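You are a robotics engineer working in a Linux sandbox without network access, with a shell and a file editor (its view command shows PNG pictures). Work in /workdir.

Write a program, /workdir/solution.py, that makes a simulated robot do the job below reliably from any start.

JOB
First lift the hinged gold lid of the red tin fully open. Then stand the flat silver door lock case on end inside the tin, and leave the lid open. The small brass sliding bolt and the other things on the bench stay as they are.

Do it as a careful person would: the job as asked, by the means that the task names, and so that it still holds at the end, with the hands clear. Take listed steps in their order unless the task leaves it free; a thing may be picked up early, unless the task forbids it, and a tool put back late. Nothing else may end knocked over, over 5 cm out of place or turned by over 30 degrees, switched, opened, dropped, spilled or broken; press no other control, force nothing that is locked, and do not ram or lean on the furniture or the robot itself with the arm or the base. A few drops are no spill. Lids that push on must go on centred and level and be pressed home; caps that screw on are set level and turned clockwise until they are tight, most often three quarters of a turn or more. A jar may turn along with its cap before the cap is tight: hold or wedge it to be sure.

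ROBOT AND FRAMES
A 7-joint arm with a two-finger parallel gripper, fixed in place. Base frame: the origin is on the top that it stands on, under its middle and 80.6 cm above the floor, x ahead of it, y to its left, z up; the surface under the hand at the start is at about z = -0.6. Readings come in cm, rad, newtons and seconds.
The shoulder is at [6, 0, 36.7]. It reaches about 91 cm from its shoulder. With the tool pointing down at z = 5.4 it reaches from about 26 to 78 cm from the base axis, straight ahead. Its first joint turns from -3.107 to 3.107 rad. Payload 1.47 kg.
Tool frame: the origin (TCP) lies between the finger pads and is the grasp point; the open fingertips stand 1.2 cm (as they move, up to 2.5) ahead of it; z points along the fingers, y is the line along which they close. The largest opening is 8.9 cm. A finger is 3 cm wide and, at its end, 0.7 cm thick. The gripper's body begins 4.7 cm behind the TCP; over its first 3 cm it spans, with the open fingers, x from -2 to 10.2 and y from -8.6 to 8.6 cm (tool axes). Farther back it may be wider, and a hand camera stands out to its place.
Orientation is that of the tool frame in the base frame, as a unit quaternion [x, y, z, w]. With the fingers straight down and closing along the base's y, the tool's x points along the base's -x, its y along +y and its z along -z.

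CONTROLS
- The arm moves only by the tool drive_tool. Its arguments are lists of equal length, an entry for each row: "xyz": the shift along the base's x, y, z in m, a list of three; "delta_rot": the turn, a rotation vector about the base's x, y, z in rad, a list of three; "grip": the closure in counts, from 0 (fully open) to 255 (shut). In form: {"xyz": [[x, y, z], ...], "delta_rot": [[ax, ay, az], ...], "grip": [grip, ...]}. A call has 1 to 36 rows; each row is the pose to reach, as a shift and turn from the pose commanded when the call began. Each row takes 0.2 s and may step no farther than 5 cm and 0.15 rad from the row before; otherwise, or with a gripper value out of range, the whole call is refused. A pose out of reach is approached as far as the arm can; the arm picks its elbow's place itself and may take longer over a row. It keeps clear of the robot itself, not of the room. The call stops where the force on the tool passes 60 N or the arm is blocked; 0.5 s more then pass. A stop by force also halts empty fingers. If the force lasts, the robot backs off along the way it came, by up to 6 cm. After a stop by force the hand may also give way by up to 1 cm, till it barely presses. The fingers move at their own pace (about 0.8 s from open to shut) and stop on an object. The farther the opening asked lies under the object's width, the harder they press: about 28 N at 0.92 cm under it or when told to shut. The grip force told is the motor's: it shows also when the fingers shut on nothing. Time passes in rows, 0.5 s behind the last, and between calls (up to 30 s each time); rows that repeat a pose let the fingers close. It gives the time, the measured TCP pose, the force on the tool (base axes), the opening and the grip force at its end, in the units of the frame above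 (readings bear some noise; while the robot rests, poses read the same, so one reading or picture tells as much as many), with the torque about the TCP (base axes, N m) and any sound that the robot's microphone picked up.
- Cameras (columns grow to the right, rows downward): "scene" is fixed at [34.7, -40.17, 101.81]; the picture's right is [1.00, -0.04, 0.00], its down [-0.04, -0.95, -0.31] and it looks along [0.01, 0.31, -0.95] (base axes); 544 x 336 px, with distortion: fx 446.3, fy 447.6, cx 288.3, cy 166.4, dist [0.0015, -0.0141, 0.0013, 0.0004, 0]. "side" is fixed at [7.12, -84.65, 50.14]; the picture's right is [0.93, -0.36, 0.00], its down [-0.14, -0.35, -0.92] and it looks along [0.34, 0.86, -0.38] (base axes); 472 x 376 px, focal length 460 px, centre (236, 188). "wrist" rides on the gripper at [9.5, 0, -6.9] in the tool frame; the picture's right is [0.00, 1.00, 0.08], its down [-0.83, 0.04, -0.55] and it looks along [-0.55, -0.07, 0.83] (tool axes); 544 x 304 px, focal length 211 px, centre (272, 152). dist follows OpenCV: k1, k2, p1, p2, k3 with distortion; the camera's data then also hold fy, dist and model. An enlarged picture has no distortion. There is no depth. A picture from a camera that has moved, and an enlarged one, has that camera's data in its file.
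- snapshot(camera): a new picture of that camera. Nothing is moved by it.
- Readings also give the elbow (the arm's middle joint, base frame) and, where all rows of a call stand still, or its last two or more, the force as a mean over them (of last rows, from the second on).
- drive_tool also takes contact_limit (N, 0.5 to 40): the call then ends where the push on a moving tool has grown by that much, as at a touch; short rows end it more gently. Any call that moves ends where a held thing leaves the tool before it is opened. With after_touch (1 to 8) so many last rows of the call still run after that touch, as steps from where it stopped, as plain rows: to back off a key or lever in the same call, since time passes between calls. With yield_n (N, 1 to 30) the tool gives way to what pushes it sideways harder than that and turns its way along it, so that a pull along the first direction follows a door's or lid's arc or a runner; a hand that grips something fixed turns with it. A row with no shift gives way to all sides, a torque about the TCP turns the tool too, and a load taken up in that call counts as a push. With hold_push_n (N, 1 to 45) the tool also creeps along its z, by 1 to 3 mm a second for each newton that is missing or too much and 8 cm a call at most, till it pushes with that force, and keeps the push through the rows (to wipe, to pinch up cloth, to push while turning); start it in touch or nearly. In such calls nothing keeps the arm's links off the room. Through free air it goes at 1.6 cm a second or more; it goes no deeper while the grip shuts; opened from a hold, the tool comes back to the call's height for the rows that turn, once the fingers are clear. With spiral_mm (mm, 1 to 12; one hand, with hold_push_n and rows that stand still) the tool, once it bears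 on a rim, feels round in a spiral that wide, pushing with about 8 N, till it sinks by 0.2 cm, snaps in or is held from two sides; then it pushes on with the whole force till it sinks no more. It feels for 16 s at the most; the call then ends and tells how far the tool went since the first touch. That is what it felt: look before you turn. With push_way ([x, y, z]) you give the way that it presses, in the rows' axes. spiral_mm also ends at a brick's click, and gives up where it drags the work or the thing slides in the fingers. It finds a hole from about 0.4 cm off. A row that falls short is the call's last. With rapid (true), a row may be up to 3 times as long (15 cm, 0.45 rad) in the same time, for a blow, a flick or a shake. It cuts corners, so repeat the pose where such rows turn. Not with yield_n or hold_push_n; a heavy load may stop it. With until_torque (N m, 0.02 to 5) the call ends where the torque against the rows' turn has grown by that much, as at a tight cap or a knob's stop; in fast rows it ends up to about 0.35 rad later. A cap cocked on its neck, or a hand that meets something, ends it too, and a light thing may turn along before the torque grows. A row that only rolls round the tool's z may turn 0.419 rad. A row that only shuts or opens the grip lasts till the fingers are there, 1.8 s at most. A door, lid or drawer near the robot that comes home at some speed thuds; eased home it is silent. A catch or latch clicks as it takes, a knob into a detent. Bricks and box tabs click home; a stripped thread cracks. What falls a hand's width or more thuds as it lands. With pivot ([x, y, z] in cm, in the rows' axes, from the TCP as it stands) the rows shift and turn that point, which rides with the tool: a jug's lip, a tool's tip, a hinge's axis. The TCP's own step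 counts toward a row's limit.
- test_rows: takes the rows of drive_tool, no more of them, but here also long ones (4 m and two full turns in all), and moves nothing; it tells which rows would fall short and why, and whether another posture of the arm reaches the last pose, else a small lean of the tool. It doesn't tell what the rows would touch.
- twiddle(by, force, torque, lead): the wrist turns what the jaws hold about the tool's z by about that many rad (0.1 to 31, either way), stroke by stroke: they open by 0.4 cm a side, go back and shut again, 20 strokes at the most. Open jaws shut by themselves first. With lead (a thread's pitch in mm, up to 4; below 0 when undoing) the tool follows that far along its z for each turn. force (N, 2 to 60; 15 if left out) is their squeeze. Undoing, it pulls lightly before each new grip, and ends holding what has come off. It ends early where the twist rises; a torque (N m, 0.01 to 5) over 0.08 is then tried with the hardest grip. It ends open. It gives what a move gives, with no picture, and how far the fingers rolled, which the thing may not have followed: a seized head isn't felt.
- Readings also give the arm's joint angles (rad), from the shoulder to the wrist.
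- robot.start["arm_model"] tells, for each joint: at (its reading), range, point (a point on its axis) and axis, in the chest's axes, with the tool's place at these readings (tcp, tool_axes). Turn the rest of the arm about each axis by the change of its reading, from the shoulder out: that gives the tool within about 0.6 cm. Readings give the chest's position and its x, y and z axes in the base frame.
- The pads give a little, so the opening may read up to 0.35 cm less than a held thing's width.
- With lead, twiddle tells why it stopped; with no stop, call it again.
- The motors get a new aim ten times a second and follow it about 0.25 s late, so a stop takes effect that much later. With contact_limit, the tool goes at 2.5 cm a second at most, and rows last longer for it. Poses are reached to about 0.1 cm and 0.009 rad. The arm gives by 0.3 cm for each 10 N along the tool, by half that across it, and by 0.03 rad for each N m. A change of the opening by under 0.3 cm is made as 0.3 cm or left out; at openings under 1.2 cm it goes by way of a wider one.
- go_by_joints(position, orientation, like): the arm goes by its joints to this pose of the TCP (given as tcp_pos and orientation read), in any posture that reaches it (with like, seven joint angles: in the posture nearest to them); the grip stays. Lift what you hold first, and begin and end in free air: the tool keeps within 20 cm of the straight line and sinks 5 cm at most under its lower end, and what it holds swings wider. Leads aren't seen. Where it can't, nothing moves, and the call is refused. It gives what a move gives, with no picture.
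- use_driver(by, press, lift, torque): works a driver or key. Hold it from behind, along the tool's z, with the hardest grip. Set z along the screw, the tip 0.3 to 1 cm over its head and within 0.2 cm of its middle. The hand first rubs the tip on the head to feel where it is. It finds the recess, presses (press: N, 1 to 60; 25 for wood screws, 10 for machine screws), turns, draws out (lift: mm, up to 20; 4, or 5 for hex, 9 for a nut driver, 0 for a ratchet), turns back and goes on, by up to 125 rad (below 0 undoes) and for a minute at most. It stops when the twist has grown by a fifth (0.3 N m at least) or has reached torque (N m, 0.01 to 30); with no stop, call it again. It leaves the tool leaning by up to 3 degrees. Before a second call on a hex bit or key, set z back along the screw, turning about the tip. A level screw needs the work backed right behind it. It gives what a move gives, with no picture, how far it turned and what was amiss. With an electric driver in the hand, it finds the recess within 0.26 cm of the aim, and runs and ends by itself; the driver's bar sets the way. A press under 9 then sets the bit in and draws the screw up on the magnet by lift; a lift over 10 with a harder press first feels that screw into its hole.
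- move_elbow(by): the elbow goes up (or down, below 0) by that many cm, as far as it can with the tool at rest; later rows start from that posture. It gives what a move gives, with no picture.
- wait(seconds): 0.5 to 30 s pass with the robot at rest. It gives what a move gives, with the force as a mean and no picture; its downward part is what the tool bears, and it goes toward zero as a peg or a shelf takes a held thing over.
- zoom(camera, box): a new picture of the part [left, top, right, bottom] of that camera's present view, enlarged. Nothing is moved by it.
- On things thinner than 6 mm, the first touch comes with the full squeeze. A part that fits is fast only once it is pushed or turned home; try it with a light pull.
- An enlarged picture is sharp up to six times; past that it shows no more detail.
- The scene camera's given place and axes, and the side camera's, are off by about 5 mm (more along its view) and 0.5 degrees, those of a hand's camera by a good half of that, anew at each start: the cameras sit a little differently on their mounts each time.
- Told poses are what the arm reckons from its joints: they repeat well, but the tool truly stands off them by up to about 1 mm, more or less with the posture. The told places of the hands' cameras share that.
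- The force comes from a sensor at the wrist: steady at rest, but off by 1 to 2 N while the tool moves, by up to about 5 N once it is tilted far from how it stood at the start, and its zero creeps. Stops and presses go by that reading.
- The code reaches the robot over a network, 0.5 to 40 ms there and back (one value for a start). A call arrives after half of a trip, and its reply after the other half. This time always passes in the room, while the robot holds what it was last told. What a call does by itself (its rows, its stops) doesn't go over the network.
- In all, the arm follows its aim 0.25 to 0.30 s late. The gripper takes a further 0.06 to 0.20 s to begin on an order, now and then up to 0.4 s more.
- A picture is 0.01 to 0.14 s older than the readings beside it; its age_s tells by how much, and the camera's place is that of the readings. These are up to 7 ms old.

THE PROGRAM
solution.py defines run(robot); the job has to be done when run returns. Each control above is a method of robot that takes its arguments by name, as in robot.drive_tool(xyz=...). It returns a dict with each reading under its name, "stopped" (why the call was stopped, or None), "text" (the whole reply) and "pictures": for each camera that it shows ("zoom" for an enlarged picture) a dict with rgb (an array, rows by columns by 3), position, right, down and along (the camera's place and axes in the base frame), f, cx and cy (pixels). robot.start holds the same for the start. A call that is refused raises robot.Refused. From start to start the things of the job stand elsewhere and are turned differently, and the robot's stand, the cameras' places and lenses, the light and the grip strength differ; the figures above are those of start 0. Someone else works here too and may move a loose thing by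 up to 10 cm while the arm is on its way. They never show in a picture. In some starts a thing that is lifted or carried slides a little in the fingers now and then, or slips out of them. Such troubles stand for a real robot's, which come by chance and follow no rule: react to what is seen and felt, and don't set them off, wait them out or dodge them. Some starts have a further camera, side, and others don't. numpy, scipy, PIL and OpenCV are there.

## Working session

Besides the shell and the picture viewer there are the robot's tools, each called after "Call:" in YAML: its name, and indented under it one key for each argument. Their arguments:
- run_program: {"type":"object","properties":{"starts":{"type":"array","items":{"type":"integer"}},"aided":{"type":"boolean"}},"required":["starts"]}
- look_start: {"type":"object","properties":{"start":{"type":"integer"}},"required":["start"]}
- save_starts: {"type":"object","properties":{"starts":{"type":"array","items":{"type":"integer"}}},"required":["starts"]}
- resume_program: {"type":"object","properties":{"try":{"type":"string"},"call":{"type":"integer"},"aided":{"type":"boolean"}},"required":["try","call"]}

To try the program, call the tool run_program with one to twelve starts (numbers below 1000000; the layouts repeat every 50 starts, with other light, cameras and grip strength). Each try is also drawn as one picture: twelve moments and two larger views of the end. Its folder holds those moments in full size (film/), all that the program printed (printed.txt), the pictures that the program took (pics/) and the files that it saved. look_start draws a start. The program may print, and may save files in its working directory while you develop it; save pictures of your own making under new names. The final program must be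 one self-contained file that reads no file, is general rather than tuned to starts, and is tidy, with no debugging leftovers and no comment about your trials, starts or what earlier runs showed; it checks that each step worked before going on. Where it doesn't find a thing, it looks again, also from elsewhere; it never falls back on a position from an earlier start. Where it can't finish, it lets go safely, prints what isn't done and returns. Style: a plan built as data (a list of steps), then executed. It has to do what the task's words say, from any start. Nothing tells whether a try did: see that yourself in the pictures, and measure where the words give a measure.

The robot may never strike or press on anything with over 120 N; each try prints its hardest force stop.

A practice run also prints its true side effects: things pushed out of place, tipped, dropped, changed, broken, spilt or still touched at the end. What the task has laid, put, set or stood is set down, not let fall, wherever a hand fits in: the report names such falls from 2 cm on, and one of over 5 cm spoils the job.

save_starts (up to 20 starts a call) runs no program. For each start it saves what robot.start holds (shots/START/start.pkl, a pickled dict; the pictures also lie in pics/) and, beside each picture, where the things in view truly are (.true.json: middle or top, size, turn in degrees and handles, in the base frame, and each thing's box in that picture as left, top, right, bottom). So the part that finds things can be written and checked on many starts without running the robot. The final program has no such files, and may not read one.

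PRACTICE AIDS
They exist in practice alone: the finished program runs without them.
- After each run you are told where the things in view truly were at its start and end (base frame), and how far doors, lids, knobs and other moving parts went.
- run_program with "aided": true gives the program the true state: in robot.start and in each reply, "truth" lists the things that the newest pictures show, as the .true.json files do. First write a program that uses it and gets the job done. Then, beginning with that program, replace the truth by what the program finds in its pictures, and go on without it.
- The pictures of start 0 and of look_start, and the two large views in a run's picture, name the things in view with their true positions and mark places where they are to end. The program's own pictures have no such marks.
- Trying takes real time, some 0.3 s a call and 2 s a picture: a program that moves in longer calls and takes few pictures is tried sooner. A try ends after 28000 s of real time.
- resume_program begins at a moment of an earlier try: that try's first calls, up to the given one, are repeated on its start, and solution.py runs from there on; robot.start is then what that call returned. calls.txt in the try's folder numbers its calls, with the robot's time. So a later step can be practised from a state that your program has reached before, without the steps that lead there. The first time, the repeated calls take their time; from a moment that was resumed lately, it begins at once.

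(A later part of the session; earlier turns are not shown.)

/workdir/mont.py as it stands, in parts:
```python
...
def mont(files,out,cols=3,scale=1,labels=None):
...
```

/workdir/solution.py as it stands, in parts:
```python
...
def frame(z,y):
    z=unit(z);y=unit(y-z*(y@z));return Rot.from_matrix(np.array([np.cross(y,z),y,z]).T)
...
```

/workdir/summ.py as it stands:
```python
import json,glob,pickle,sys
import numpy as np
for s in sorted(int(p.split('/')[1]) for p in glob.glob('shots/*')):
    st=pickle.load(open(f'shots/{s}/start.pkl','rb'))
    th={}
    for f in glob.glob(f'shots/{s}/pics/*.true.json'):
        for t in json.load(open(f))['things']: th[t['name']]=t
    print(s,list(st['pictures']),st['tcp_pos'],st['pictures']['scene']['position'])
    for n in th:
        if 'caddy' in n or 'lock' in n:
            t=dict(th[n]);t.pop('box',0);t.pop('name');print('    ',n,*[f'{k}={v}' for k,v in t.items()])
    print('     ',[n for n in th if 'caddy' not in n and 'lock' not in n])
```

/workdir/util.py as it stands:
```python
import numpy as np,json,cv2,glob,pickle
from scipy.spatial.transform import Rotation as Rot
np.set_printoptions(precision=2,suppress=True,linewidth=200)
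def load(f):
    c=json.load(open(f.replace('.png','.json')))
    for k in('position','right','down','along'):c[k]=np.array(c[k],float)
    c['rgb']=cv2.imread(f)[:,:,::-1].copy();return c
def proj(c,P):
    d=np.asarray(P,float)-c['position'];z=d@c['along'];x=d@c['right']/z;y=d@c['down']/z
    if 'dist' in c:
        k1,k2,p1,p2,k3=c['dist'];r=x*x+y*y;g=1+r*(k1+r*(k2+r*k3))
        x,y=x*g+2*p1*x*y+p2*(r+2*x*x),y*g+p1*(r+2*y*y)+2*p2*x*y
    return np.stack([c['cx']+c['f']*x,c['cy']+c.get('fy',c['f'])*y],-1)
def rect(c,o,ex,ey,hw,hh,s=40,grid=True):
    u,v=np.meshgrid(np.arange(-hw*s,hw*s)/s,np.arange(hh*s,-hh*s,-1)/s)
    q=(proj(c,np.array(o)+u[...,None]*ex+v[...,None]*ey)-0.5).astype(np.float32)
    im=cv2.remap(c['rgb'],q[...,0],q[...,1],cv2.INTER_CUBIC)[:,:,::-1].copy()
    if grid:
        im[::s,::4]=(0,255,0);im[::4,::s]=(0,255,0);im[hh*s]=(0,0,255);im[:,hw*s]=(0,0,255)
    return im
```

View /tmp/a.png

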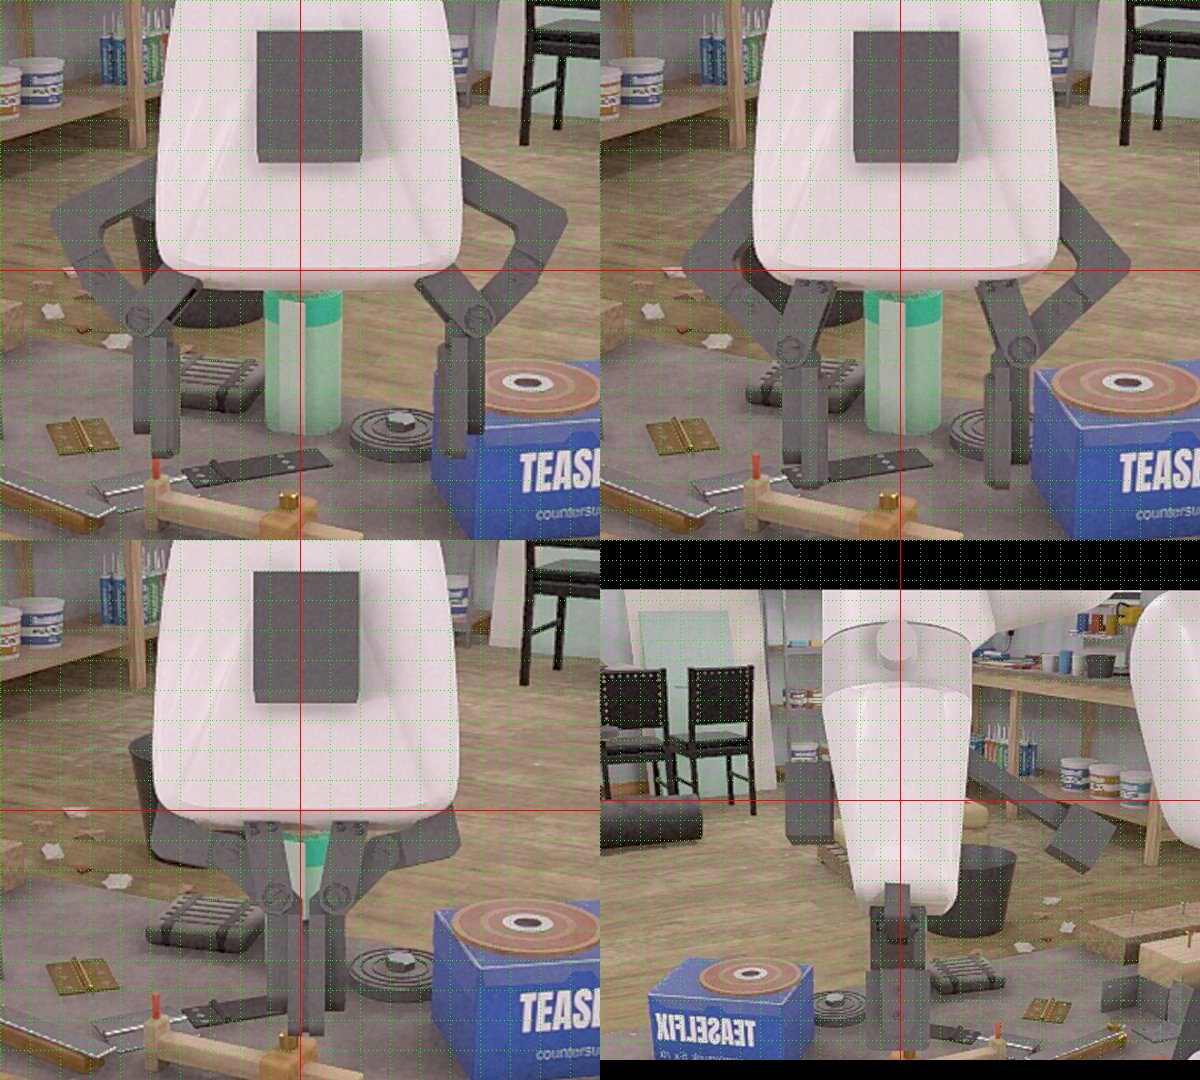

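Call:
run_program:
  starts: [0,22]
  aided: true

```text
start 0: the program ran to its end; ended at 109 s after 52 calls; force stops 0; side effects: spiced caddy was pushed out of place; picture: runs/005_start0/film.png
truly, at the start (base frame, cm): spiced caddy lid middle [34.5, -29.6, 11.8], turned to 11.7 degrees (shut 0.0, open 105.0); lock case middle [64.1, -5.6, 0.5], turned -6.0 degrees; grinding disc middle [61.7, 8.5, 9.3], turned 11.0 degrees; bolt knob middle [49.6, -7.2, 0.6], slid to -0.0 (shut 0.0, open 2.9); barrel bolt middle [50.0, -7.5, 0.3], turned -43.0 degrees; blue clamp jaw middle [36.7, -3.1, 0.4], slid to -3.45 (shut -3.4, open 10.8); gauge fence middle [41.4, 6.4, 1.5], slid to 0.0 (shut 0.0, open 8.2); sliding clamp middle [36.9, -5.0, 0.4], turned -49.0 degrees; pencil gauge middle [39.3, 8.7, 1.5], turned -48.0 degrees; digital caliper middle [30.4, -13.8, -0.1], turned -54.0 degrees; spiced tea caddy middle [34.4, -29.6, 4.9], turned -24.0 degrees; caliper jaw middle [27.8, -8.1, 0.1], slid to -0.0 (shut 0.0, open 11.0); large screw box middle [63.6, 7.7, 4.2], turned -11.0 degrees
truly, at the end (base frame, cm): spiced caddy lid middle [40.1, -17.0, 11.7], turned to -0.0 degrees (shut 0.0, open 105.0); lock case middle [64.1, -5.6, 0.5], turned -6.0 degrees; spiced tea caddy middle [39.4, -18.1, 5.9], turned -25.0 degrees; digital caliper middle [31.0, -13.2, -0.1], turned -48.0 degrees; caliper jaw middle [28.0, -7.8, 0.1], slid to 0.0 (shut 0.0, open 11.0); blue clamp jaw middle [36.7, -3.1, 0.4], slid to -3.45 (shut -3.4, open 10.8); bolt knob middle [49.6, -7.2, 0.6], slid to -0.0 (shut 0.0, open 2.9); barrel bolt middle [50.0, -7.5, 0.3], turned -43.0 degrees; sliding clamp middle [36.9, -5.0, 0.4], turned -49.0 degrees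; door spindle middle [66.9, -16.2, -0.2], turned 23.0 degrees; gauge fence middle [41.4, 6.4, 1.5], slid to 0.0 (shut 0.0, open 8.2); door spindle middle [65.4, -11.6, -0.2], turned 0.0 degrees
truly, parts that move: spiced caddy lid turns from 0 (shut) to 105 (open) degrees: 11.7 at the start, -0 to 55 on the way, -0 at the end; bolt knob slides from 0 (shut) to 29 (open) mm: -0 at the start, -0 to -0 on the way, -0 at the end; blue clamp jaw slides from -34 (shut) to 108 (open) mm: -34.5 at the start, -34.5 to -34.5 on the way, -34.5 at the end; gauge fence slides from 0 (shut) to 82 (open) mm: 0 at the start, 0 to 0 on the way, 0 at the end; caliper jaw slides from 0 (shut) to 110 (open) mm: -0 at the start, -0 to -0 on the way, 0 at the end; lock latch slides from 0 (shut) to 11 (open) mm: -0 at the start, -0 to -0 on the way, -0 at the end; top leg of the rule turns from 0 (shut) to 180 (open) degrees: 0 at the start, 0 to 0 on the way, 0 at the end; third leg of the rule turns from 0 (shut) to 180 (open) degrees: 0 at the start, 0 to 0 on the way, 0 at the end
free 12.7 [31.85, -35.31, 13.73] [-0.2, 0.2, 0.2] [-0.03, -0.03, -0.01] 4.71 0.0 {'mean force': [-0.15, 0.12, 0.15]}
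   f [-0.05  0.15]
gripped 18.2 [31.88, -35.35, 13.77] [-0.5, 0.1, 0.2] [-0.08, -0.06, -0.02] 2.89 16.4 {'mean force': [-0.28, 0.0, 0.16]}
   f [0.12 0.16]
lifted 25.1 [33.96, -30.64, 20.38] [-1.1, 0.1, 3.0] [0.09, -0.07, 0.06] 2.89 16.7 {'mean force': [-0.85, -0.11, 2.85]}
   f [0.45 2.85]
after pinch 51.3 [0.3 0.6 0. ] 0
free 35.8 [32.48, -33.94, 17.93] [-0.1, -0.1, 0.4] [-0.02, -0.01, 0.0] 0.0 21.3 {'mean force': [-0.17, -0.09, 0.37]}
   f [0.15 0.37]
60 41.7 [33.31, -32.18, 19.49] [-0.3, -0.2, 0.2] [0.01, -0.03, 0.0] 0.0 21.0 {'mean force': [-0.4, -0.14, 0.14]}
   f [0.29 0.14]
60 54.0 [0.4 1.  0. ] 0
70 47.2 [33.92, -30.83, 20.17] [-0.1, 0.1, 0.4] [-0.04, -0.01, 0.0] 0.0 20.7 {'mean force': [-0.14, -0.05, 0.28]}
   f [0.1  0.28]
70 55.0 [0.8 2.  0. ] 0
80 52.5 [34.52, -29.39, 20.54] [-0.3, -0.1, 0.2] [-0.01, -0.04, -0.01] 0.0 21.3 {'mean force': [-0.34, -0.19, 0.29]}
   f [0.31 0.29]
80 54.8 [1.3 3.  0. ] 0
90 57.8 [35.2, -27.97, 20.69] [-0.4, -0.2, 0.1] [-0.01, -0.04, -0.02] 0.0 20.9 {'mean force': [-0.38, -0.2, 0.12]}
   f [0.34 0.12]
90 54.1 [1.9 4.2 0. ] 1
100 63.3 [35.83, -26.51, 20.58] [-0.9, -0.2, 0.4] [-0.01, -0.08, -0.04] 0.0 21.5 {'mean force': [-0.79, -0.15, 0.36]}
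   f [0.46 0.36]
100 47.9 [ 2.5  5.7 -0.1] 7
105 68.5 [36.22, -25.76, 20.4] [-0.1, -0.6, 0.8] [0.0, -0.03, -0.02] 0.0 21.9 {'mean force': [-0.01, -0.56, 1.01]}
   f [0.51 1.01]
105 43.5 [ 2.9  6.5 -0.3] 11
110 73.4 [36.47, -25.05, 20.05] [-0.3, 0.0, 0.3] [-0.04, -0.02, -0.02] 0.0 22.0 {'mean force': [-0.41, -0.19, 0.43]}
   f [0.34 0.43]
110 38.9 [ 3.2  7.3 -0.5] 16
115 78.3 [36.77, -24.37, 19.88] [-0.2, -0.3, 0.4] [0.01, -0.02, 0.0] 0.0 21.0 {'mean force': [-0.07, -0.31, 0.33]}
   f [0.31 0.33]
115 35.6 [ 3.5  7.9 -0.7] 20
free 84.8 [35.2, -28.0, 20.66] [0.0, -0.1, 0.3] [-0.01, 0.0, 0.01] 0.0 20.9 {'mean force': [-0.06, 0.08, 0.32]}
   f [-0.05  0.32]
end 33.3 [1.7 3.9 0. ] 0
free 94.5 [34.35, -29.6, 10.62] [0.0, 0.0, 0.0] [0.0, 0.0, 0.01] 2.6 0.1 {'mean force': [-0.35, 0.03, 0.11]}
   f [0.12 0.11]
weigh 101.0 [34.37, -29.57, 11.53] [-0.5, -0.1, 0.3] [0.01, -0.08, 0.0] 0.0 22.9 {'mean force': [-0.54, -0.05, 0.26]}
   f [0.27 0.26]
free 107.5 [34.41, -29.58, 10.61] [-0.2, 0.0, -0.2] [0.0, -0.02, 0.0] 2.6 0.0 {'mean force': [-0.25, -0.11, -0.02]}
   f [ 0.2  -0.02]

start 22: the program ran to its end; ended at 108 s after 52 calls; force stops 0; side effects: none; picture: runs/005_start22/film.png
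truly, at the start (base frame, cm): spiced caddy lid middle [2.0, -40.7, 12.1], turned to -0.0 degrees (shut 0.0, open 105.0); lock case middle [41.2, -57.4, 0.9], turned -56.0 degrees; spiced tea caddy middle [2.0, -40.6, 5.7], turned 5.0 degrees; digital caliper middle [12.0, -39.7, 0.3], turned -89.0 degrees; caliper jaw middle [13.3, -33.6, 0.5], slid to -0.0 (shut 0.0, open 11.0)
truly, at the end (base frame, cm): spiced caddy lid middle [1.5, -34.1, 16.6], turned to 105.0 degrees (shut 0.0, open 105.0); lock case middle [41.2, -57.4, 0.9], turned -56.0 degrees; inside of the spiced caddy top [2.0, -40.6, 0.0], turned 5.0 degrees; spiced tea caddy middle [2.0, -40.6, 5.7], turned 5.0 degrees; digital caliper middle [12.0, -39.7, 0.3], turned -89.0 degrees; caliper jaw middle [13.3, -33.6, 0.5], slid to -0.0 (shut 0.0, open 11.0); blue clamp jaw middle [23.6, -34.4, 0.7], slid to -3.39 (shut -3.4, open 10.7); sliding clamp middle [22.4, -35.9, 0.7], turned -96.0 degrees; bolt knob middle [29.0, -46.7, 1.0], slid to -0.0 (shut 0.0, open 2.8); barrel bolt middle [28.8, -47.2, 0.6], turned -114.0 degrees; gauge fence middle [30.9, -31.4, 1.9], slid to 0.0 (shut 0.0, open 8.2); pencil gauge middle [32.9, -29.0, 1.8], turned -130.0 degrees; top leg of the rule middle [14.4, -12.0, 0.9], turned to 0.0 degrees (shut 0.0, open 180.0); third leg of the rule middle [14.4, -12.0, 0.5], turned to 0.0 degrees (shut 0.0, open 180.0); second leg of the rule middle [14.4, -12.0, 0.2], turned to 0.0 degrees (shut 0.0, open 180.0); folding rule middle [14.4, -12.0, -0.1], turned -96.0 degrees
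truly, parts that move: spiced caddy lid turns from 0 (shut) to 105 (open) degrees: -0 at the start, -0 to 105 on the way, 105 at the end; caliper jaw slides from 0 (shut) to 110 (open) mm: -0 at the start, -0 to -0 on the way, -0 at the end; bolt knob slides from 0 (shut) to 28 (open) mm: -0 at the start, -0 to -0 on the way, -0 at the end; blue clamp jaw slides from -34 (shut) to 107 (open) mm: -33.9 at the start, -33.9 to -33.9 on the way, -33.9 at the end; gauge fence slides from 0 (shut) to 82 (open) mm: 0 at the start, 0 to 0 on the way, 0 at the end; top leg of the rule turns from 0 (shut) to 180 (open) degrees: 0 at the start, 0 to 0 on the way, 0 at the end; third leg of the rule turns from 0 (shut) to 180 (open) degrees: 0 at the start, 0 to 0 on the way, 0 at the end; second leg of the rule turns from 0 (shut) to 180 (open) degrees: 0 at the start, 0 to 0 on the way, 0 at the end
free 8.7 [2.58, -47.55, 13.01] [0.0, 0.0, -0.1] [-0.01, 0.02, 0.0] 4.72 0.0 {'mean force': [0.03, -0.01, -0.12]}
   f [ 0.01 -0.12]
gripped 13.5 [2.59, -47.4, 13.02] [0.1, -0.1, -0.1] [-0.02, 0.09, 0.03] 3.08 21.2 {'mean force': [-0.03, -0.13, -0.1]}
   f [ 0.13 -0.1 ]
lifted 20.4 [2.0, -41.48, 22.17] [0.2, 0.0, -1.2] [-0.04, 0.04, -0.02] 3.08 21.5 {'mean force': [0.14, 0.04, -1.22]}
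   f [-0.03 -1.22]
after pinch 54.3 [-0.1  0.2  0. ] 0
free 31.3 [2.37, -45.42, 19.71] [-0.1, 0.0, 0.0] [-0.03, -0.01, -0.02] 0.0 23.1 {'mean force': [-0.03, 0.0, -0.08]}
   f [-0.   -0.08]
60 37.2 [2.2, -43.44, 21.39] [-0.1, 0.0, -0.2] [0.02, 0.01, -0.01] 0.0 22.9 {'mean force': [-0.06, -0.01, -0.25]}
   f [ 0.   -0.25]
60 57.9 [-0.1  0.2  0. ] 0
70 42.7 [2.04, -41.79, 22.13] [0.1, 0.2, -0.3] [-0.01, 0.03, 0.01] 0.0 22.9 {'mean force': [-0.02, 0.2, -0.25]}
   f [-0.2  -0.25]
70 68.1 [-0.1  0.2  0. ] 0
80 48.2 [1.93, -40.09, 22.62] [0.1, 0.0, -0.2] [-0.01, 0.03, 0.01] 0.0 23.0 {'mean force': [0.13, 0.05, -0.24]}
   f [-0.04 -0.24]
80 78.2 [-0.1  0.2  0. ] 0
90 53.6 [1.71, -38.39, 22.67] [0.1, 0.0, -0.2] [0.02, 0.04, 0.01] 0.0 22.5 {'mean force': [0.06, -0.01, -0.24]}
   f [ 0.02 -0.24]
90 88.0 [-0.1  0.2  0. ] 0
100 59.1 [1.58, -36.65, 22.65] [0.0, -0.2, 0.0] [0.01, 0.01, 0.01] 0.0 22.3 {'mean force': [0.03, -0.13, -0.05]}
   f [ 0.13 -0.05]
100 98.1 [-0.1  0.2  0. ] 0
105 64.2 [1.52, -35.85, 22.37] [0.0, -0.2, -0.2] [0.01, 0.02, 0.0] 0.0 22.9 {'mean force': [-0.05, -0.15, -0.2]}
   f [ 0.14 -0.2 ]
105 103.3 [-0.1  0.2  0. ] 0
110 69.3 [1.39, -34.97, 22.05] [0.0, -0.3, 0.1] [0.01, 0.0, -0.01] 0.0 22.0 {'mean force': [0.07, -0.35, 0.07]}
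   f [0.35 0.07]
110 105.0 [-0.1  0.6  0. ] 2
115 74.3 [1.38, -34.13, 21.85] [0.1, -0.3, 0.1] [0.0, 0.03, 0.0] 0.0 22.0 {'mean force': [0.13, -0.3, 0.0]}
   f [0.31 0.  ]
115 105.0 [-0.1  1.1  0. ] 4
free 81.0 [1.77, -38.32, 22.73] [0.1, 0.0, -0.3] [0.01, 0.05, 0.02] 0.0 22.6 {'mean force': [0.03, 0.02, -0.24]}
   f [-0.02 -0.24]
end 105.0 [-0.1  0.2  0. ] 0
free 93.5 [2.22, -44.93, 11.82] [0.2, -0.2, -0.1] [0.04, 0.06, 0.01] 2.61 0.1 {'mean force': [0.07, -0.18, -0.1]}
   f [ 0.19 -0.1 ]
weigh 99.9 [2.22, -44.9, 12.79] [0.1, -0.2, -2.0] [-0.07, 0.03, 0.0] 0.31 25.5 {'mean force': [0.12, -0.29, -1.95]}
   f [ 0.3  -1.95]
free 106.3 [2.24, -44.94, 11.76] [0.2, -0.4, 0.1] [0.05, 0.03, 0.0] 2.61 0.0 {'mean force': [0.19, -0.35, -0.01]}
   f [ 0.37 -0.01]
```

```bash
cd /workdir; for d in $(ls -d runs/* | tail -2); do echo $d; sed 's/{.mean force.*//' $d/printed.txt | cut -c1-130; done
```

```text
runs/005_start0
free 12.7 [31.85, -35.31, 13.73] [-0.2, 0.2, 0.2] [-0.03, -0.03, -0.01] 4.71 0.0 
   f [-0.05  0.15]
gripped 18.2 [31.88, -35.35, 13.77] [-0.5, 0.1, 0.2] [-0.08, -0.06, -0.02] 2.89 16.4 
   f [0.12 0.16]
lifted 25.1 [33.96, -30.64, 20.38] [-1.1, 0.1, 3.0] [0.09, -0.07, 0.06] 2.89 16.7 
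   f [0.45 2.85]
after pinch 51.3 [0.3 0.6 0. ] 0
free 35.8 [32.48, -33.94, 17.93] [-0.1, -0.1, 0.4] [-0.02, -0.01, 0.0] 0.0 21.3 
   f [0.15 0.37]
60 41.7 [33.31, -32.18, 19.49] [-0.3, -0.2, 0.2] [0.01, -0.03, 0.0] 0.0 21.0 
   f [0.29 0.14]
60 54.0 [0.4 1.  0. ] 0
70 47.2 [33.92, -30.83, 20.17] [-0.1, 0.1, 0.4] [-0.04, -0.01, 0.0] 0.0 20.7 
   f [0.1  0.28]
70 55.0 [0.8 2.  0. ] 0
80 52.5 [34.52, -29.39, 20.54] [-0.3, -0.1, 0.2] [-0.01, -0.04, -0.01] 0.0 21.3 
   f [0.31 0.29]
80 54.8 [1.3 3.  0. ] 0
90 57.8 [35.2, -27.97, 20.69] [-0.4, -0.2, 0.1] [-0.01, -0.04, -0.02] 0.0 20.9 
   f [0.34 0.12]
90 54.1 [1.9 4.2 0. ] 1
100 63.3 [35.83, -26.51, 20.58] [-0.9, -0.2, 0.4] [-0.01, -0.08, -0.04] 0.0 21.5 
   f [0.46 0.36]
100 47.9 [ 2.5  5.7 -0.1] 7
105 68.5 [36.22, -25.76, 20.4] [-0.1, -0.6, 0.8] [0.0, -0.03, -0.02] 0.0 21.9 
   f [0.51 1.01]
105 43.5 [ 2.9  6.5 -0.3] 11
110 73.4 [36.47, -25.05, 20.05] [-0.3, 0.0, 0.3] [-0.04, -0.02, -0.02] 0.0 22.0 
   f [0.34 0.43]
110 38.9 [ 3.2  7.3 -0.5] 16
115 78.3 [36.77, -24.37, 19.88] [-0.2, -0.3, 0.4] [0.01, -0.02, 0.0] 0.0 21.0 
   f [0.31 0.33]
115 35.6 [ 3.5  7.9 -0.7] 20
free 84.8 [35.2, -28.0, 20.66] [0.0, -0.1, 0.3] [-0.01, 0.0, 0.01] 0.0 20.9 
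   f [-0.05  0.32]
end 33.3 [1.7 3.9 0. ] 0
free 94.5 [34.35, -29.6, 10.62] [0.0, 0.0, 0.0] [0.0, 0.0, 0.01] 2.6 0.1 
   f [0.12 0.11]
weigh 101.0 [34.37, -29.57, 11.53] [-0.5, -0.1, 0.3] [0.01, -0.08, 0.0] 0.0 22.9 
   f [0.27 0.26]
free 107.5 [34.41, -29.58, 10.61] [-0.2, 0.0, -0.2] [0.0, -0.02, 0.0] 2.6 0.0 
   f [ 0.2  -0.02]
runs/005_start22
free 8.7 [2.58, -47.55, 13.01] [0.0, 0.0, -0.1] [-0.01, 0.02, 0.0] 4.72 0.0 
   f [ 0.01 -0.12]
gripped 13.5 [2.59, -47.4, 13.02] [0.1, -0.1, -0.1] [-0.02, 0.09, 0.03] 3.08 21.2 
   f [ 0.13 -0.1 ]
lifted 20.4 [2.0, -41.48, 22.17] [0.2, 0.0, -1.2] [-0.04, 0.04, -0.02] 3.08 21.5 
   f [-0.03 -1.22]
after pinch 54.3 [-0.1  0.2  0. ] 0
free 31.3 [2.37, -45.42, 19.71] [-0.1, 0.0, 0.0] [-0.03, -0.01, -0.02] 0.0 23.1 
   f [-0.   -0.08]
60 37.2 [2.2, -43.44, 21.39] [-0.1, 0.0, -0.2] [0.02, 0.01, -0.01] 0.0 22.9 
   f [ 0.   -0.25]
60 57.9 [-0.1  0.2  0. ] 0
70 42.7 [2.04, -41.79, 22.13] [0.1, 0.2, -0.3] [-0.01, 0.03, 0.01] 0.0 22.9 
   f [-0.2  -0.25]
70 68.1 [-0.1  0.2  0. ] 0
80 48.2 [1.93, -40.09, 22.62] [0.1, 0.0, -0.2] [-0.01, 0.03, 0.01] 0.0 23.0 
   f [-0.04 -0.24]
80 78.2 [-0.1  0.2  0. ] 0
90 53.6 [1.71, -38.39, 22.67] [0.1, 0.0, -0.2] [0.02, 0.04, 0.01] 0.0 22.5 
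   f [ 0.02 -0.24]
90 88.0 [-0.1  0.2  0. ] 0
100 59.1 [1.58, -36.65, 22.65] [0.0, -0.2, 0.0] [0.01, 0.01, 0.01] 0.0 22.3 
   f [ 0.13 -0.05]
100 98.1 [-0.1  0.2  0. ] 0
105 64.2 [1.52, -35.85, 22.37] [0.0, -0.2, -0.2] [0.01, 0.02, 0.0] 0.0 22.9 
   f [ 0.14 -0.2 ]
105 103.3 [-0.1  0.2  0. ] 0
110 69.3 [1.39, -34.97, 22.05] [0.0, -0.3, 0.1] [0.01, 0.0, -0.01] 0.0 22.0 
   f [0.35 0.07]
110 105.0 [-0.1  0.6  0. ] 2
115 74.3 [1.38, -34.13, 21.85] [0.1, -0.3, 0.1] [0.0, 0.03, 0.0] 0.0 22.0 
   f [0.31 0.  ]
115 105.0 [-0.1  1.1  0. ] 4
free 81.0 [1.77, -38.32, 22.73] [0.1, 0.0, -0.3] [0.01, 0.05, 0.02] 0.0 22.6 
   f [-0.02 -0.24]
end 105.0 [-0.1  0.2  0. ] 0
free 93.5 [2.22, -44.93, 11.82] [0.2, -0.2, -0.1] [0.04, 0.06, 0.01] 2.61 0.1 
   f [ 0.19 -0.1 ]
weigh 99.9 [2.22, -44.9, 12.79] [0.1, -0.2, -2.0] [-0.07, 0.03, 0.0] 0.31 25.5 
   f [ 0.3  -1.95]
free 106.3 [2.24, -44.94, 11.76] [0.2, -0.4, 0.1] [0.05, 0.03, 0.0] 2.61 0.0 
   f [ 0.37 -0.01]
```

Call:
save_starts:
  starts: [50,100,77,61,60,85]

```text
shots/50: start.pkl, pics/000_scene.true.json, pics/000_wrist.true.json, pics/000_side.true.json
shots/100: start.pkl, pics/000_scene.true.json, pics/000_wrist.true.json, pics/000_side.true.json
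shots/77: start.pkl, pics/000_scene.true.json, pics/000_wrist.true.json, pics/000_side.true.json
shots/61: start.pkl, pics/000_scene.true.json, pics/000_wrist.true.json, pics/000_side.true.json
shots/60: start.pkl, pics/000_scene.true.json, pics/000_wrist.true.json, pics/000_side.true.json
shots/85: start.pkl, pics/000_scene.true.json, pics/000_wrist.true.json, pics/000_side.true.json
```

```bash
cd /workdir; python3 summ.py | grep -v "^      \[" | sed 's/moves=turns//; s/shut_open=.0.0, 105.0.//' | sed -n '/^50 /,$p' | cut -c1-170; grep -o '"large screw box[^}]*' shots/{0,50,100,11,61}/pics/*scene.true.json | cut -c1-150
cat > /tmp/m.py <<'E'
import sys;sys.path.insert(0,'/workdir')
from util import *;from mont import mont
X,Y,Z=np.eye(3)
I=[]
for s in (1,10,0):
    im=rect(load(f'shots/{s}/pics/000_scene.png'),[0,0,10],X,Y,25,25,8,False);im[::40,::3]=(0,255,0);im[::3,::40]=(0,255,0);I.append(im)
mont(I,'/tmp/a.png',3)
E
python3 /tmp/m.py
```

```text
50 ['scene', 'wrist', 'side'] [15.65, -35.32, 36.56] [ 47.6   -4.4  107.53]
     spiced caddy lid centre=[34.5, -29.5, 11.8] handles=[[32.5, -34.1, 12.9]]  axis=[-0.91, 0.41, 0.0] pivot=[36.3, -25.5, 10.6] now=11.7 
     lock case centre=[64.1, -5.6, 0.5] size=[14.4, 5.0, 2.1] yaw=-6.0 tilt=0 foot_top_z=[-0.6, 1.5]
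     spiced tea caddy centre=[34.5, -29.6, 4.9] size=[8.6, 8.6, 11.0] yaw=-24.0 tilt=0 foot_top_z=[-0.6, 10.4]
60 ['scene', 'wrist', 'side'] [37.88, 9.81, 41.41] [ 22.93  39.05 104.57]
     spiced caddy lid centre=[37.7, 14.6, 12.7] handles=[[32.6, 12.3, 13.2]]  axis=[-0.42, 0.91, 0.0] pivot=[42.3, 16.8, 11.9] now=5.3 
     lock case centre=[30.9, 47.1, 0.7] size=[15.9, 5.6, 2.3] yaw=34.0 tilt=0 foot_top_z=[-0.5, 1.8]
     spiced tea caddy centre=[37.7, 14.7, 5.6] size=[9.6, 9.6, 12.2] yaw=-65.0 tilt=0 foot_top_z=[-0.5, 11.7]
61 ['scene', 'wrist', 'side'] [1.58, -40.16, 36.52] [ 48.7  -14.72 102.3 ]
     spiced caddy lid centre=[5.9, -44.6, 12.3] handles=[[7.0, -39.9, 13.7]]  axis=[0.97, -0.22, 0.0] pivot=[4.9, -48.9, 10.8] now=15.7 
     lock case centre=[47.6, -48.5, 0.6] size=[14.4, 5.1, 2.1] yaw=-44.0 tilt=0 foot_top_z=[-0.5, 1.7]
     inside of the spiced caddy top=[5.9, -44.5, -0.3] size=[7.7, 7.7] yaw=167.0
     spiced tea caddy centre=[5.9, -44.5, 5.1] size=[8.7, 8.7, 11.1] yaw=167.0 tilt=0 foot_top_z=[-0.5, 10.6]
77 ['scene', 'wrist', 'side'] [14.57, -41.86, 40.68] [ 71.47 -16.86 111.56]
     spiced caddy lid centre=[74.5, -41.5, 13.2] handles=[[71.3, -45.7, 14.9]]  axis=[-0.79, 0.61, 0.0] pivot=[77.4, -37.8, 11.3] now=17.7 
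     lock case centre=[84.0, -19.5, 0.2] size=[15.8, 5.5, 2.3] yaw=-7.0 tilt=0 foot_top_z=[-0.9, 1.4]
85 ['scene', 'wrist', 'side'] [42.28, 17.58, 41.2] [ 12.78  25.45 106.75]
     spiced caddy lid centre=[35.6, 9.6, 12.6] handles=[[37.8, 14.2, 14.0]]  axis=[0.9, -0.43, 0.0] pivot=[33.7, 5.6, 11.1] now=15.1 
     lock case centre=[24.9, 49.9, 0.6] size=[14.9, 5.2, 2.2] yaw=43.0 tilt=0 foot_top_z=[-0.5, 1.7]
     spiced tea caddy centre=[35.7, 9.8, 5.2] size=[8.9, 8.9, 11.4] yaw=154.0 tilt=0 foot_top_z=[-0.5, 10.9]
100 ['scene', 'wrist', 'side'] [17.78, -46.64, 34.28] [ 48.4  -11.89 109.85]
     spiced caddy lid centre=[34.5, -29.6, 11.8] handles=[[32.4, -34.1, 12.9]]  axis=[-0.91, 0.41, 0.0] pivot=[36.3, -25.5, 10.6] now=11.7 
     lock case centre=[64.1, -5.6, 0.5] size=[14.4, 5.0, 2.1] yaw=-6.0 tilt=0 foot_top_z=[-0.6, 1.5]
     spiced tea caddy centre=[34.4, -29.6, 4.9] size=[8.6, 8.6, 11.0] yaw=-24.0 tilt=0 foot_top_z=[-0.6, 10.4]
shots/0/pics/000_scene.true.json:"large screw box", "centre": [63.6, 7.7, 4.2], "size": [15.5, 12.4, 9.6], "yaw": -11.0, "tilt": 0, "foot_top_z": [-0.
shots/11/pics/000_scene.true.json:"large screw box", "centre": [55.2, -38.5, 3.8], "size": [15.5, 12.6, 8.4], "yaw": -52.0, "tilt": 0, "foot_top_z": [
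```

View /tmp/a.png

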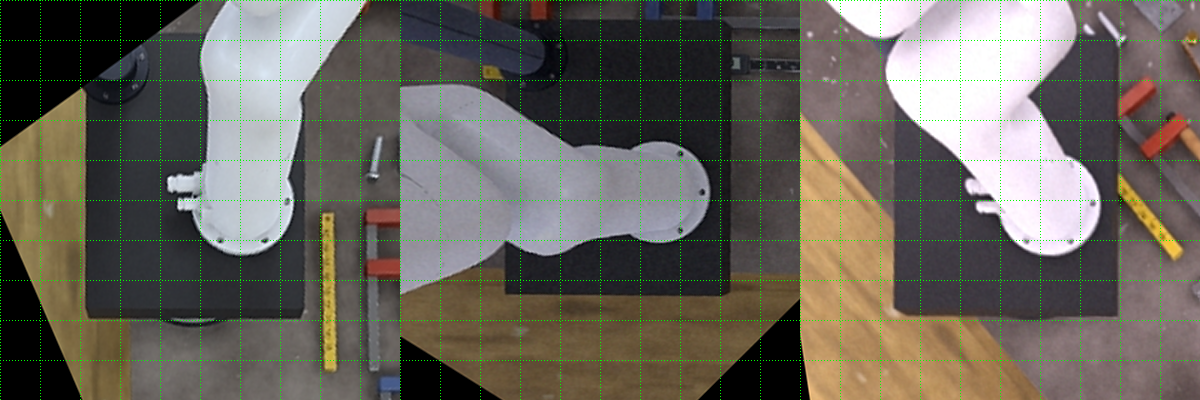

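```bash
mkdir -p /workdir/src; cd /workdir; cat > src/a_geometry.py <<'E'
"""Open the hinged lid of the red tin, then stand the lock case on end inside it.

Lengths are in cm and angles in rad. A pose is a 4 x 4 matrix in the base frame.
The things are found by fitting edge models to pictures of the wrist camera, and
every grasp is chosen among many by reach and by clearance.
"""
from itertools import product

import cv2
import numpy as np
from scipy import ndimage
from scipy.optimize import least_squares
from scipy.spatial.transform import Rotation

X, Y, Z = np.eye(3)
DEG = np.pi / 180


class Trouble(Exception):
    """A step did not have the result that it should have."""


# ---------------------------------------------------------------- geometry

def unit(v):
    v = np.asarray(v, float)
    return v / np.maximum(np.linalg.norm(v, axis=-1, keepdims=True), 1e-9)


def wrap(angle):
    return (angle + np.pi) % (2 * np.pi) - np.pi


def shift(*xyz):
    pose = np.eye(4)
    pose[:3, 3] = xyz
    return pose


def turn(axis, angle=1.0):
    pose = np.eye(4)
    pose[:3, :3] = cv2.Rodrigues(np.asarray(axis, float) * angle)[0]
    return pose


def inverse(pose):
    return np.linalg.inv(pose)


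def apply(pose, points):
    """Points of a pose's own frame, in the outer frame. Several poses may be stacked."""
    points = np.asarray(points, float)
    origin = pose[..., :3, 3]
    return points @ np.swapaxes(pose[..., :3, :3], -1, -2) + (origin if points.ndim == 1 else origin[..., None, :])


def difference(a, b):
    """The shift and the rotation vector that lead from pose a to pose b."""
    rotation = b[..., :3, :3] @ np.swapaxes(a[..., :3, :3], -1, -2)
    return b[..., :3, 3] - a[..., :3, 3], Rotation.from_matrix(rotation).as_rotvec()


def between(poses, step, swing):
    """Poses along straight lines through the given ones, without the first."""
    path = []
    for a, b in zip(poses, poses[1:]):
        way, rotation = difference(a, b)
        count = int(max(np.linalg.norm(way) / step, np.linalg.norm(rotation) / swing)) + 1
        for part in np.arange(1, count + 1) / count:
            pose = turn(rotation, part) @ a
            pose[:3, 3] = a[:3, 3] + part * way
            path.append(pose)
    return path


class Block:
    """A box between two corners, which are given in the frame of a pose."""

    def __init__(self, pose, low, high):
        low, high = np.asarray(low, float), np.asarray(high, float)
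        self.pose = pose @ shift(*(low + high) / 2)
        self.half = np.abs(high - low) / 2

    def local(self, points):
        return (points - self.pose[:3, 3]) @ self.pose[:3, :3]

    def corners(self):
        return apply(self.pose, np.array(list(product((-1, 1), repeat=3))) * self.half)

    def distance(self, points):
        over = np.abs(self.local(points)) - self.half
        return np.linalg.norm(np.maximum(over, 0), axis=-1) + np.minimum(over.max(-1), 0)

    def hides(self, points, eye, grow=-0.04):
        """Which of the points this block hides from the eye."""
        start = self.local(points)
        way = self.local(eye) - start
        way[np.abs(way) < 1e-9] = 1e-9
        a, b = (-self.half - grow - start) / way, (self.half + grow - start) / way
        return np.maximum(np.minimum(a, b).max(-1), 0) < np.minimum(np.maximum(a, b).min(-1), 1)


def level(height):
    """Everything below a height."""
    return Block(np.eye(4), (-200, -200, -100), (200, 200, height))


E
cat > src/b_arm.py <<'E'
# ---------------------------------------------------------------- the arm

OPEN_GAP = 8.87
STAND = [Block(np.eye(4), (-13, -13.5, 0), (15, 22, 10)),
         Block(np.eye(4), (-13, 13, 0), (-6, 21, 150)),
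         Block(np.eye(4), (-1, -7, 0), (13, 7, 43))]


def jaw_counts(gap):
    return int(round(255 * np.clip(1 - gap / OPEN_GAP, 0, 1)))


def jaw_link_angle(gap):
    return np.arccos((gap / 2 - 0.9) / 5.5)


def fingertip(gap):
    """How far the fingertips stand ahead of the TCP at this opening."""
    return 5.5 * np.sin(jaw_link_angle(gap)) - 3.0


def hand_balls(gap, camera):
    """The hand as balls (x, y, z, radius) in the tool frame."""
    tip, pad = fingertip(gap), gap / 2
    swing = jaw_link_angle(gap) - 0.43
    joint = np.array([pad + 1.1, tip - 4.6])
    knuckle = np.array([3.5 + 4.85 * np.cos(swing), -9.1 + 4.85 * np.sin(swing)])
    side = [(x, pad + 0.38, z, 0.4) for x in (-1.17, 1.17) for z in tip - np.linspace(0.33, 3.4, 7)]
    side += [(x, pad + 0.38, tip - 0.36, 0.4) for x in (-0.6, 0, 0.6)]
    side += [(x, pad + 0.9, z, 0.5) for x in (-0.4, 0.4) for z in tip - np.linspace(1.25, 3.7, 4)]
    side += [(x, *joint, 0.75) for x in (-0.75, 0, 0.75)]
    side += [(0, *point, 0.8) for point in np.linspace(joint, knuckle, 5)[1:]]
    side += [(0, *(knuckle + part * ((3.5, -9.1) - knuckle)), 0.8) for part in (0.2, 0.4)]
    side += [(0, 3.0, -6.6, 2.5), (0, 1.0, -6.6, 2.5), (0, 2.3, -9.5, 3.0), (0, 1.5, -12.5, 3.5),
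             (0, 0.6, -15, 4.0), (0, 3.8, -17.5, 1.4), (-4.6, 0.6, -8.8, 1.5), (-4.6, 0.6, -10.9, 1.5)]
    side = np.array(side)
    housing = apply(camera, (0, 0, -1.2))
    middle = [(0, 0, z, 4.3) for z in (-18, -21, -24)]
    middle += [(*housing, 2.1), (6.3, 0, -9.7, 1.2), (4.3, 0, -11, 1.2)]
    return np.vstack([side, side * (1, -1, 1, 1), middle])


def clearance(centres, radii, blocks):
    """The least distance between balls and blocks, for each set of balls."""
    return np.min([(block.distance(centres) - radii).min(-1) for block in blocks], axis=0)


class Chain:
    """The arm's kinematics. Every method takes many postures at once."""

    def __init__(self, start):
        model = start["arm_model"]
        chest, axes = np.array(start["chest position"]), np.array(start["chest axes"])
        self.zero = np.array(model["at"])
        self.low, self.high = np.array(model["range"]).T
        self.high[5] = min(self.high[5], 2.4)  # beyond this the hand folds onto the forearm
        self.points = chest + np.array(model["point"]) @ axes
        self.axes = unit(np.array(model["axis"]) @ axes)
        self.tool = shift(*(chest + np.array(model["tcp"]) @ axes))
        self.tool[:3, :3] = Rotation.from_matrix((np.array(model["tool_axes"]) @ axes).T).as_matrix()

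    def bearing(self, point):
        way = np.asarray(point)[..., :2] - self.points[0, :2]
        return np.arctan2(way[..., 1], way[..., 0])

    def forward(self, joints):
        """The tool's pose, and a point and the axis of each joint."""
        rotation, origin = np.tile(np.eye(3), (len(joints), 1, 1)), np.zeros((len(joints), 3))
        points, axes = [], []
        for point, axis, angle in zip(self.points, self.axes, (joints - self.zero).T[..., None, None]):
            points.append(rotation @ point + origin)
            axes.append(rotation @ axis)
            skew = np.cross(np.eye(3), axis)
            rotation = rotation @ (np.eye(3) + np.sin(angle) * skew + (1 - np.cos(angle)) * skew @ skew)
            origin = points[-1] - rotation @ point
        motion = np.tile(np.eye(4), (len(joints), 1, 1))
        motion[:, :3, :3], motion[:, :3, 3] = rotation, origin
        return motion @ self.tool, np.stack(points, 1), np.stack(axes, 1)

    def linearised(self, joints):
        """The tool's pose and its Jacobian, in which 30 cm count like one rad."""
        pose, points, axes = self.forward(joints)
        moves = np.cross(axes, pose[:, None, :3, 3] - points) / 30
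        return pose, np.concatenate([moves, axes], -1).transpose(0, 2, 1)

    def solve(self, goals, joints, rounds, stiff_elbow=False):
        """Postures near the given ones for the goals, and which of them are usable."""
        freedom = np.array([1, 1, 0.15 if stiff_elbow else 1, 1, 1, 1, 1])
        for _ in range(rounds):
            pose, jacobian = self.linearised(joints)
            way, rotation = difference(pose, goals)
            error = np.hstack([way / 30, rotation])
            back = (jacobian * freedom ** 2).transpose(0, 2, 1)
            step = (back @ np.linalg.solve(jacobian @ back + 0.002 * np.eye(6), error[..., None]))[..., 0]
            joints = joints + step / np.maximum(np.abs(step).max(1, keepdims=True) / 0.4, 1)
        return joints, np.linalg.norm(error, axis=1) < 0.004

    def slack(self, joints):
        return np.minimum(joints - self.low, self.high - joints).min(-1)

    def strain(self, joints):
        """A cost that grows near the joints' ends and near singular postures."""
        agility = np.linalg.svd(self.linearised(joints)[1], compute_uv=False)[:, -1]
        return (0.15 / np.maximum(self.slack(joints), 0.01)) ** 2 + (0.15 / np.maximum(agility, 0.01)) ** 2

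    def postures(self, goals):
        """All kinds of posture with the elbow up that reach the goals: (goal's index, joints)."""
        goals = np.asarray(goals)
        kinds = np.array([(0, 0.3, swivel, 1.4, twist, bend, 0) for swivel in (0, -0.7, 0.7)
                          for twist, bend in ((0, 1.2), (1.6, 1.2), (-1.6, 1.2), (3.1, 1.0), (0, -0.8))])
        index = np.repeat(np.arange(len(goals)), len(kinds))
        seeds = np.tile(kinds, (len(goals), 1))
        seeds[:, 0] = self.bearing(apply(goals, (0, 0, -20)))[index]
        reached = self.forward(seeds)[0]
        across = np.einsum("nij,ni->nj", reached[:, :3, :3], goals[index, :3, 0])
        seeds[:, 6] = np.arctan2(across[:, 1], across[:, 0])
        joints, good = self.solve(goals[index], seeds, 25, stiff_elbow=True)
        joints = wrap(joints)
        good &= (self.slack(joints) > 0.1) & (np.abs(joints[:, 2]) < 1.2) & (joints[:, 3] < 2.7)
        keys = np.column_stack([index, np.round(joints / 0.3)])[good]
        first = np.unique(keys, axis=0, return_index=True)[1]
        return index[good][first], joints[good][first]

    def link_balls(self, joints):
        """The elbow, forearm and wrist as balls: their centres and radii."""
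        _, points, axes = self.forward(joints)
        wrist, forearm, hinge = points[:, 5], axes[:, 4], axes[:, 5]
        centres = [points[:, 3], wrist + 4.5 * hinge, wrist - 4.5 * hinge]
        centres += [wrist - back * forearm for back in (7, 14, 21, 28)]
        return np.stack(centres, 1), np.array([7.5, 5.2, 5.2, 7, 5.5, 5.5, 6])


class Arm:
    """Moves the robot and keeps its latest readings."""

    def __init__(self, robot):
        self.robot = robot
        self.chain = Chain(robot.start)
        self.asked_gap = OPEN_GAP
        self.read(robot.start)
        self.camera = inverse(self.pose) @ camera_pose(robot.start["pictures"]["wrist"])

    def read(self, reply):
        self.pose = shift(*reply["tcp_pos"])
        self.pose[:3, :3] = Rotation.from_quat(reply["orientation"]).as_matrix()
        self.joints = np.array(reply["joint angles"])
        self.gap = reply["finger_gap"]
        self.force = np.array(reply.get("mean force", reply["contact_force"]))
        return reply["stopped"]

    def wait(self, seconds=0.5):
        self.read(self.robot.wait(seconds=seconds))

    def rows(self, poses):
        ways, rotations = difference(self.pose, np.array(poses))
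        return dict(xyz=(ways / 100).tolist(), delta_rot=rotations.tolist(),
                    grip=[jaw_counts(self.asked_gap)] * len(poses))

    def glide(self, poses, step=2.5, swing=0.1, **options):
        """Move along straight lines through the poses. Tells why it stopped early, if it did."""
        path = between([self.pose, *poses], step, swing)
        for first in range(0, len(path), 36):
            stopped = self.read(self.robot.drive_tool(**self.rows(path[first:first + 36]), **options))
            if stopped:
                return stopped
        return None

    def jaws(self, gap):
        self.asked_gap = gap
        self.read(self.robot.drive_tool(**self.rows([self.pose] * 2)))

    def off_by(self, pose):
        """How far the tool is from a pose; a turn counts by what it does 10 cm away."""
        way, rotation = difference(self.pose, pose)
        return np.linalg.norm(way) + 10 * np.linalg.norm(rotation)

    def balls(self, gap=None):
        return hand_balls(self.gap if gap is None else gap, self.camera)

    def room(self, joints, blocks, balls):
        """The clearance of the hand's balls and of the links in each posture."""
        hand = apply(self.chain.forward(joints)[0], balls[:, :3])
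        centres, radii = self.chain.link_balls(joints)
        return np.min([clearance(hand, balls[:, 3], blocks + STAND), clearance(centres, radii, blocks),
                       clearance(centres[:, 1:], radii[1:], STAND)], axis=0)

    def route(self, goal, blocks, balls):
        """Postures that lead clear of the blocks to the goal posture, or None."""
        ends = np.array([self.joints, goal])
        needed = min(2.5, self.room(ends, blocks, balls).min() - 0.5)
        raised, high = ends - (0, 0.45, 0, 0, 0, 0, 0), ends.copy()
        high[:, 1:4] = (-0.2, 0, 1.7)
        for stops in ([], [raised.mean(0)], list(raised), [high.mean(0)], list(high), [raised[0], *high, raised[1]]):
            corners = [self.joints, *stops, goal]
            legs = list(zip(corners, corners[1:]))
            dense = np.vstack([np.linspace(a, b, 25) for a, b in legs])
            if self.room(dense, blocks, balls).min() > needed and self.chain.slack(dense[1:]).min() > 0:
                return [joints for a, b in legs for joints in np.linspace(a, b, int(np.abs(b - a).max() / 1.6) + 2)[1:]]
        return None

    def travel(self, goal, blocks, balls=None):
        """Go by the joints to the goal posture."""
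        route = self.route(goal, blocks, self.balls() if balls is None else balls)
        if route is None:
            raise Trouble("the arm has no clear way")
        for joints, pose in zip(route, self.chain.forward(np.array(route))[0]):
            stopped = self.read(self.robot.go_by_joints(
                position=pose[:3, 3].tolist(), orientation=Rotation.from_matrix(pose[:3, :3]).as_quat().tolist(),
                like=joints.tolist()))
            if stopped:
                raise Trouble(f"the arm stopped on its way ({stopped})")

    def aim(self, target, sights, blocks):
        """Point the wrist camera at the target. Sights are (azimuth, dip, distance), the best first."""
        goals, costs = [], []
        for (rank, (azimuth, dip, distance)), roll in product(enumerate(sights), np.arange(8) * np.pi / 4):
            eye = shift(*target) @ turn(Z, azimuth) @ turn(Y, np.pi / 2 + dip) @ shift(0, 0, -distance)
            goals.append(eye @ turn(Z, roll) @ turn(X, -0.15) @ inverse(self.camera))
            costs.append(3.0 * rank)
        index, joints = self.chain.postures(goals)
        if len(index):
            cost = np.array(costs)[index] + self.chain.strain(joints) + np.abs(joints[:, 2])
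            cost += 0.6 * np.linalg.norm(joints - self.joints, axis=1)
            cost[self.room(joints, blocks, self.balls()) < 2] = np.inf
            for best in np.argsort(cost)[:6]:
                if np.isfinite(cost[best]) and self.route(joints[best], blocks, self.balls()):
                    self.travel(joints[best], blocks)
                    return True
        return False


E
cat > src/c_view.py <<'E'
def camera_pose(picture):
    pose = shift(*picture["position"])
    axes = np.array([picture["right"], picture["down"], picture["along"]]).T
    pose[:3, :3] = Rotation.from_matrix(axes).as_matrix()
    return pose


E
cat > dev_collect.py <<'E'
import pickle
def run(robot):
    A=Arm(robot);th={};log=[]
    def note(r,tag):
        for t in r['truth']: th[t['name']]=t
        for k,p in r['pictures'].items(): log.append(dict(tag=tag,cam=k,pic=p,tool=A.pose.copy(),gap=A.gap,truth=r['truth']))
    note(robot.start,'start')
    def zoom(tag,mag):
        A.wait();f=robot.start['pictures']['wrist']['f'];cy=152-f*.15;h=152/mag;w=272/mag;cy=max(cy,h)
        note(robot.zoom(camera='wrist',box=[272-w,cy-h,272+w,cy+h]),tag)
        print(tag,A.joints,round(A.off_by(A.chain.forward(A.joints[None])[0][0]),2))
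    for b in (-60,-10,40):
        b*=DEG;tg=np.array([6+56*np.cos(b),56*np.sin(b),0])
        print(A.aim(tg,[(b,65*DEG,58)],[level(25)]),A.joints);A.wait();note(robot.snapshot(camera='wrist'),'survey')
    note(robot.zoom(camera='wrist',box=[122,136,422,304]),'fingers')
    note(robot.snapshot(camera='scene'),'scene')
    L=np.array(th['lock case']['centre']);b=A.chain.bearing(L)
    print(A.aim(L,[(b+.5,d*DEG,32) for d in (80,70,60)],[level(15)]));zoom('lock',1.4)
    print(A.aim(L,[(b+.2,d*DEG,32) for d in (45,)],[level(15)]));zoom('lock',1.4)
    T=np.array(th['spiced caddy lid']['centre']);T[2]=8;b=A.chain.bearing(T)
    for sg in (1,-1):
        print(A.aim(T,[(b+sg*a*DEG,45*DEG,30) for a in (65,45,25)],[level(17)]));zoom('tin',1.8)
    pickle.dump((log,th),open('log.pkl','wb'))
E
cat src/a_geometry.py src/b_arm.py src/c_view.py dev_collect.py > solution.py
```

```text
(no output)
```

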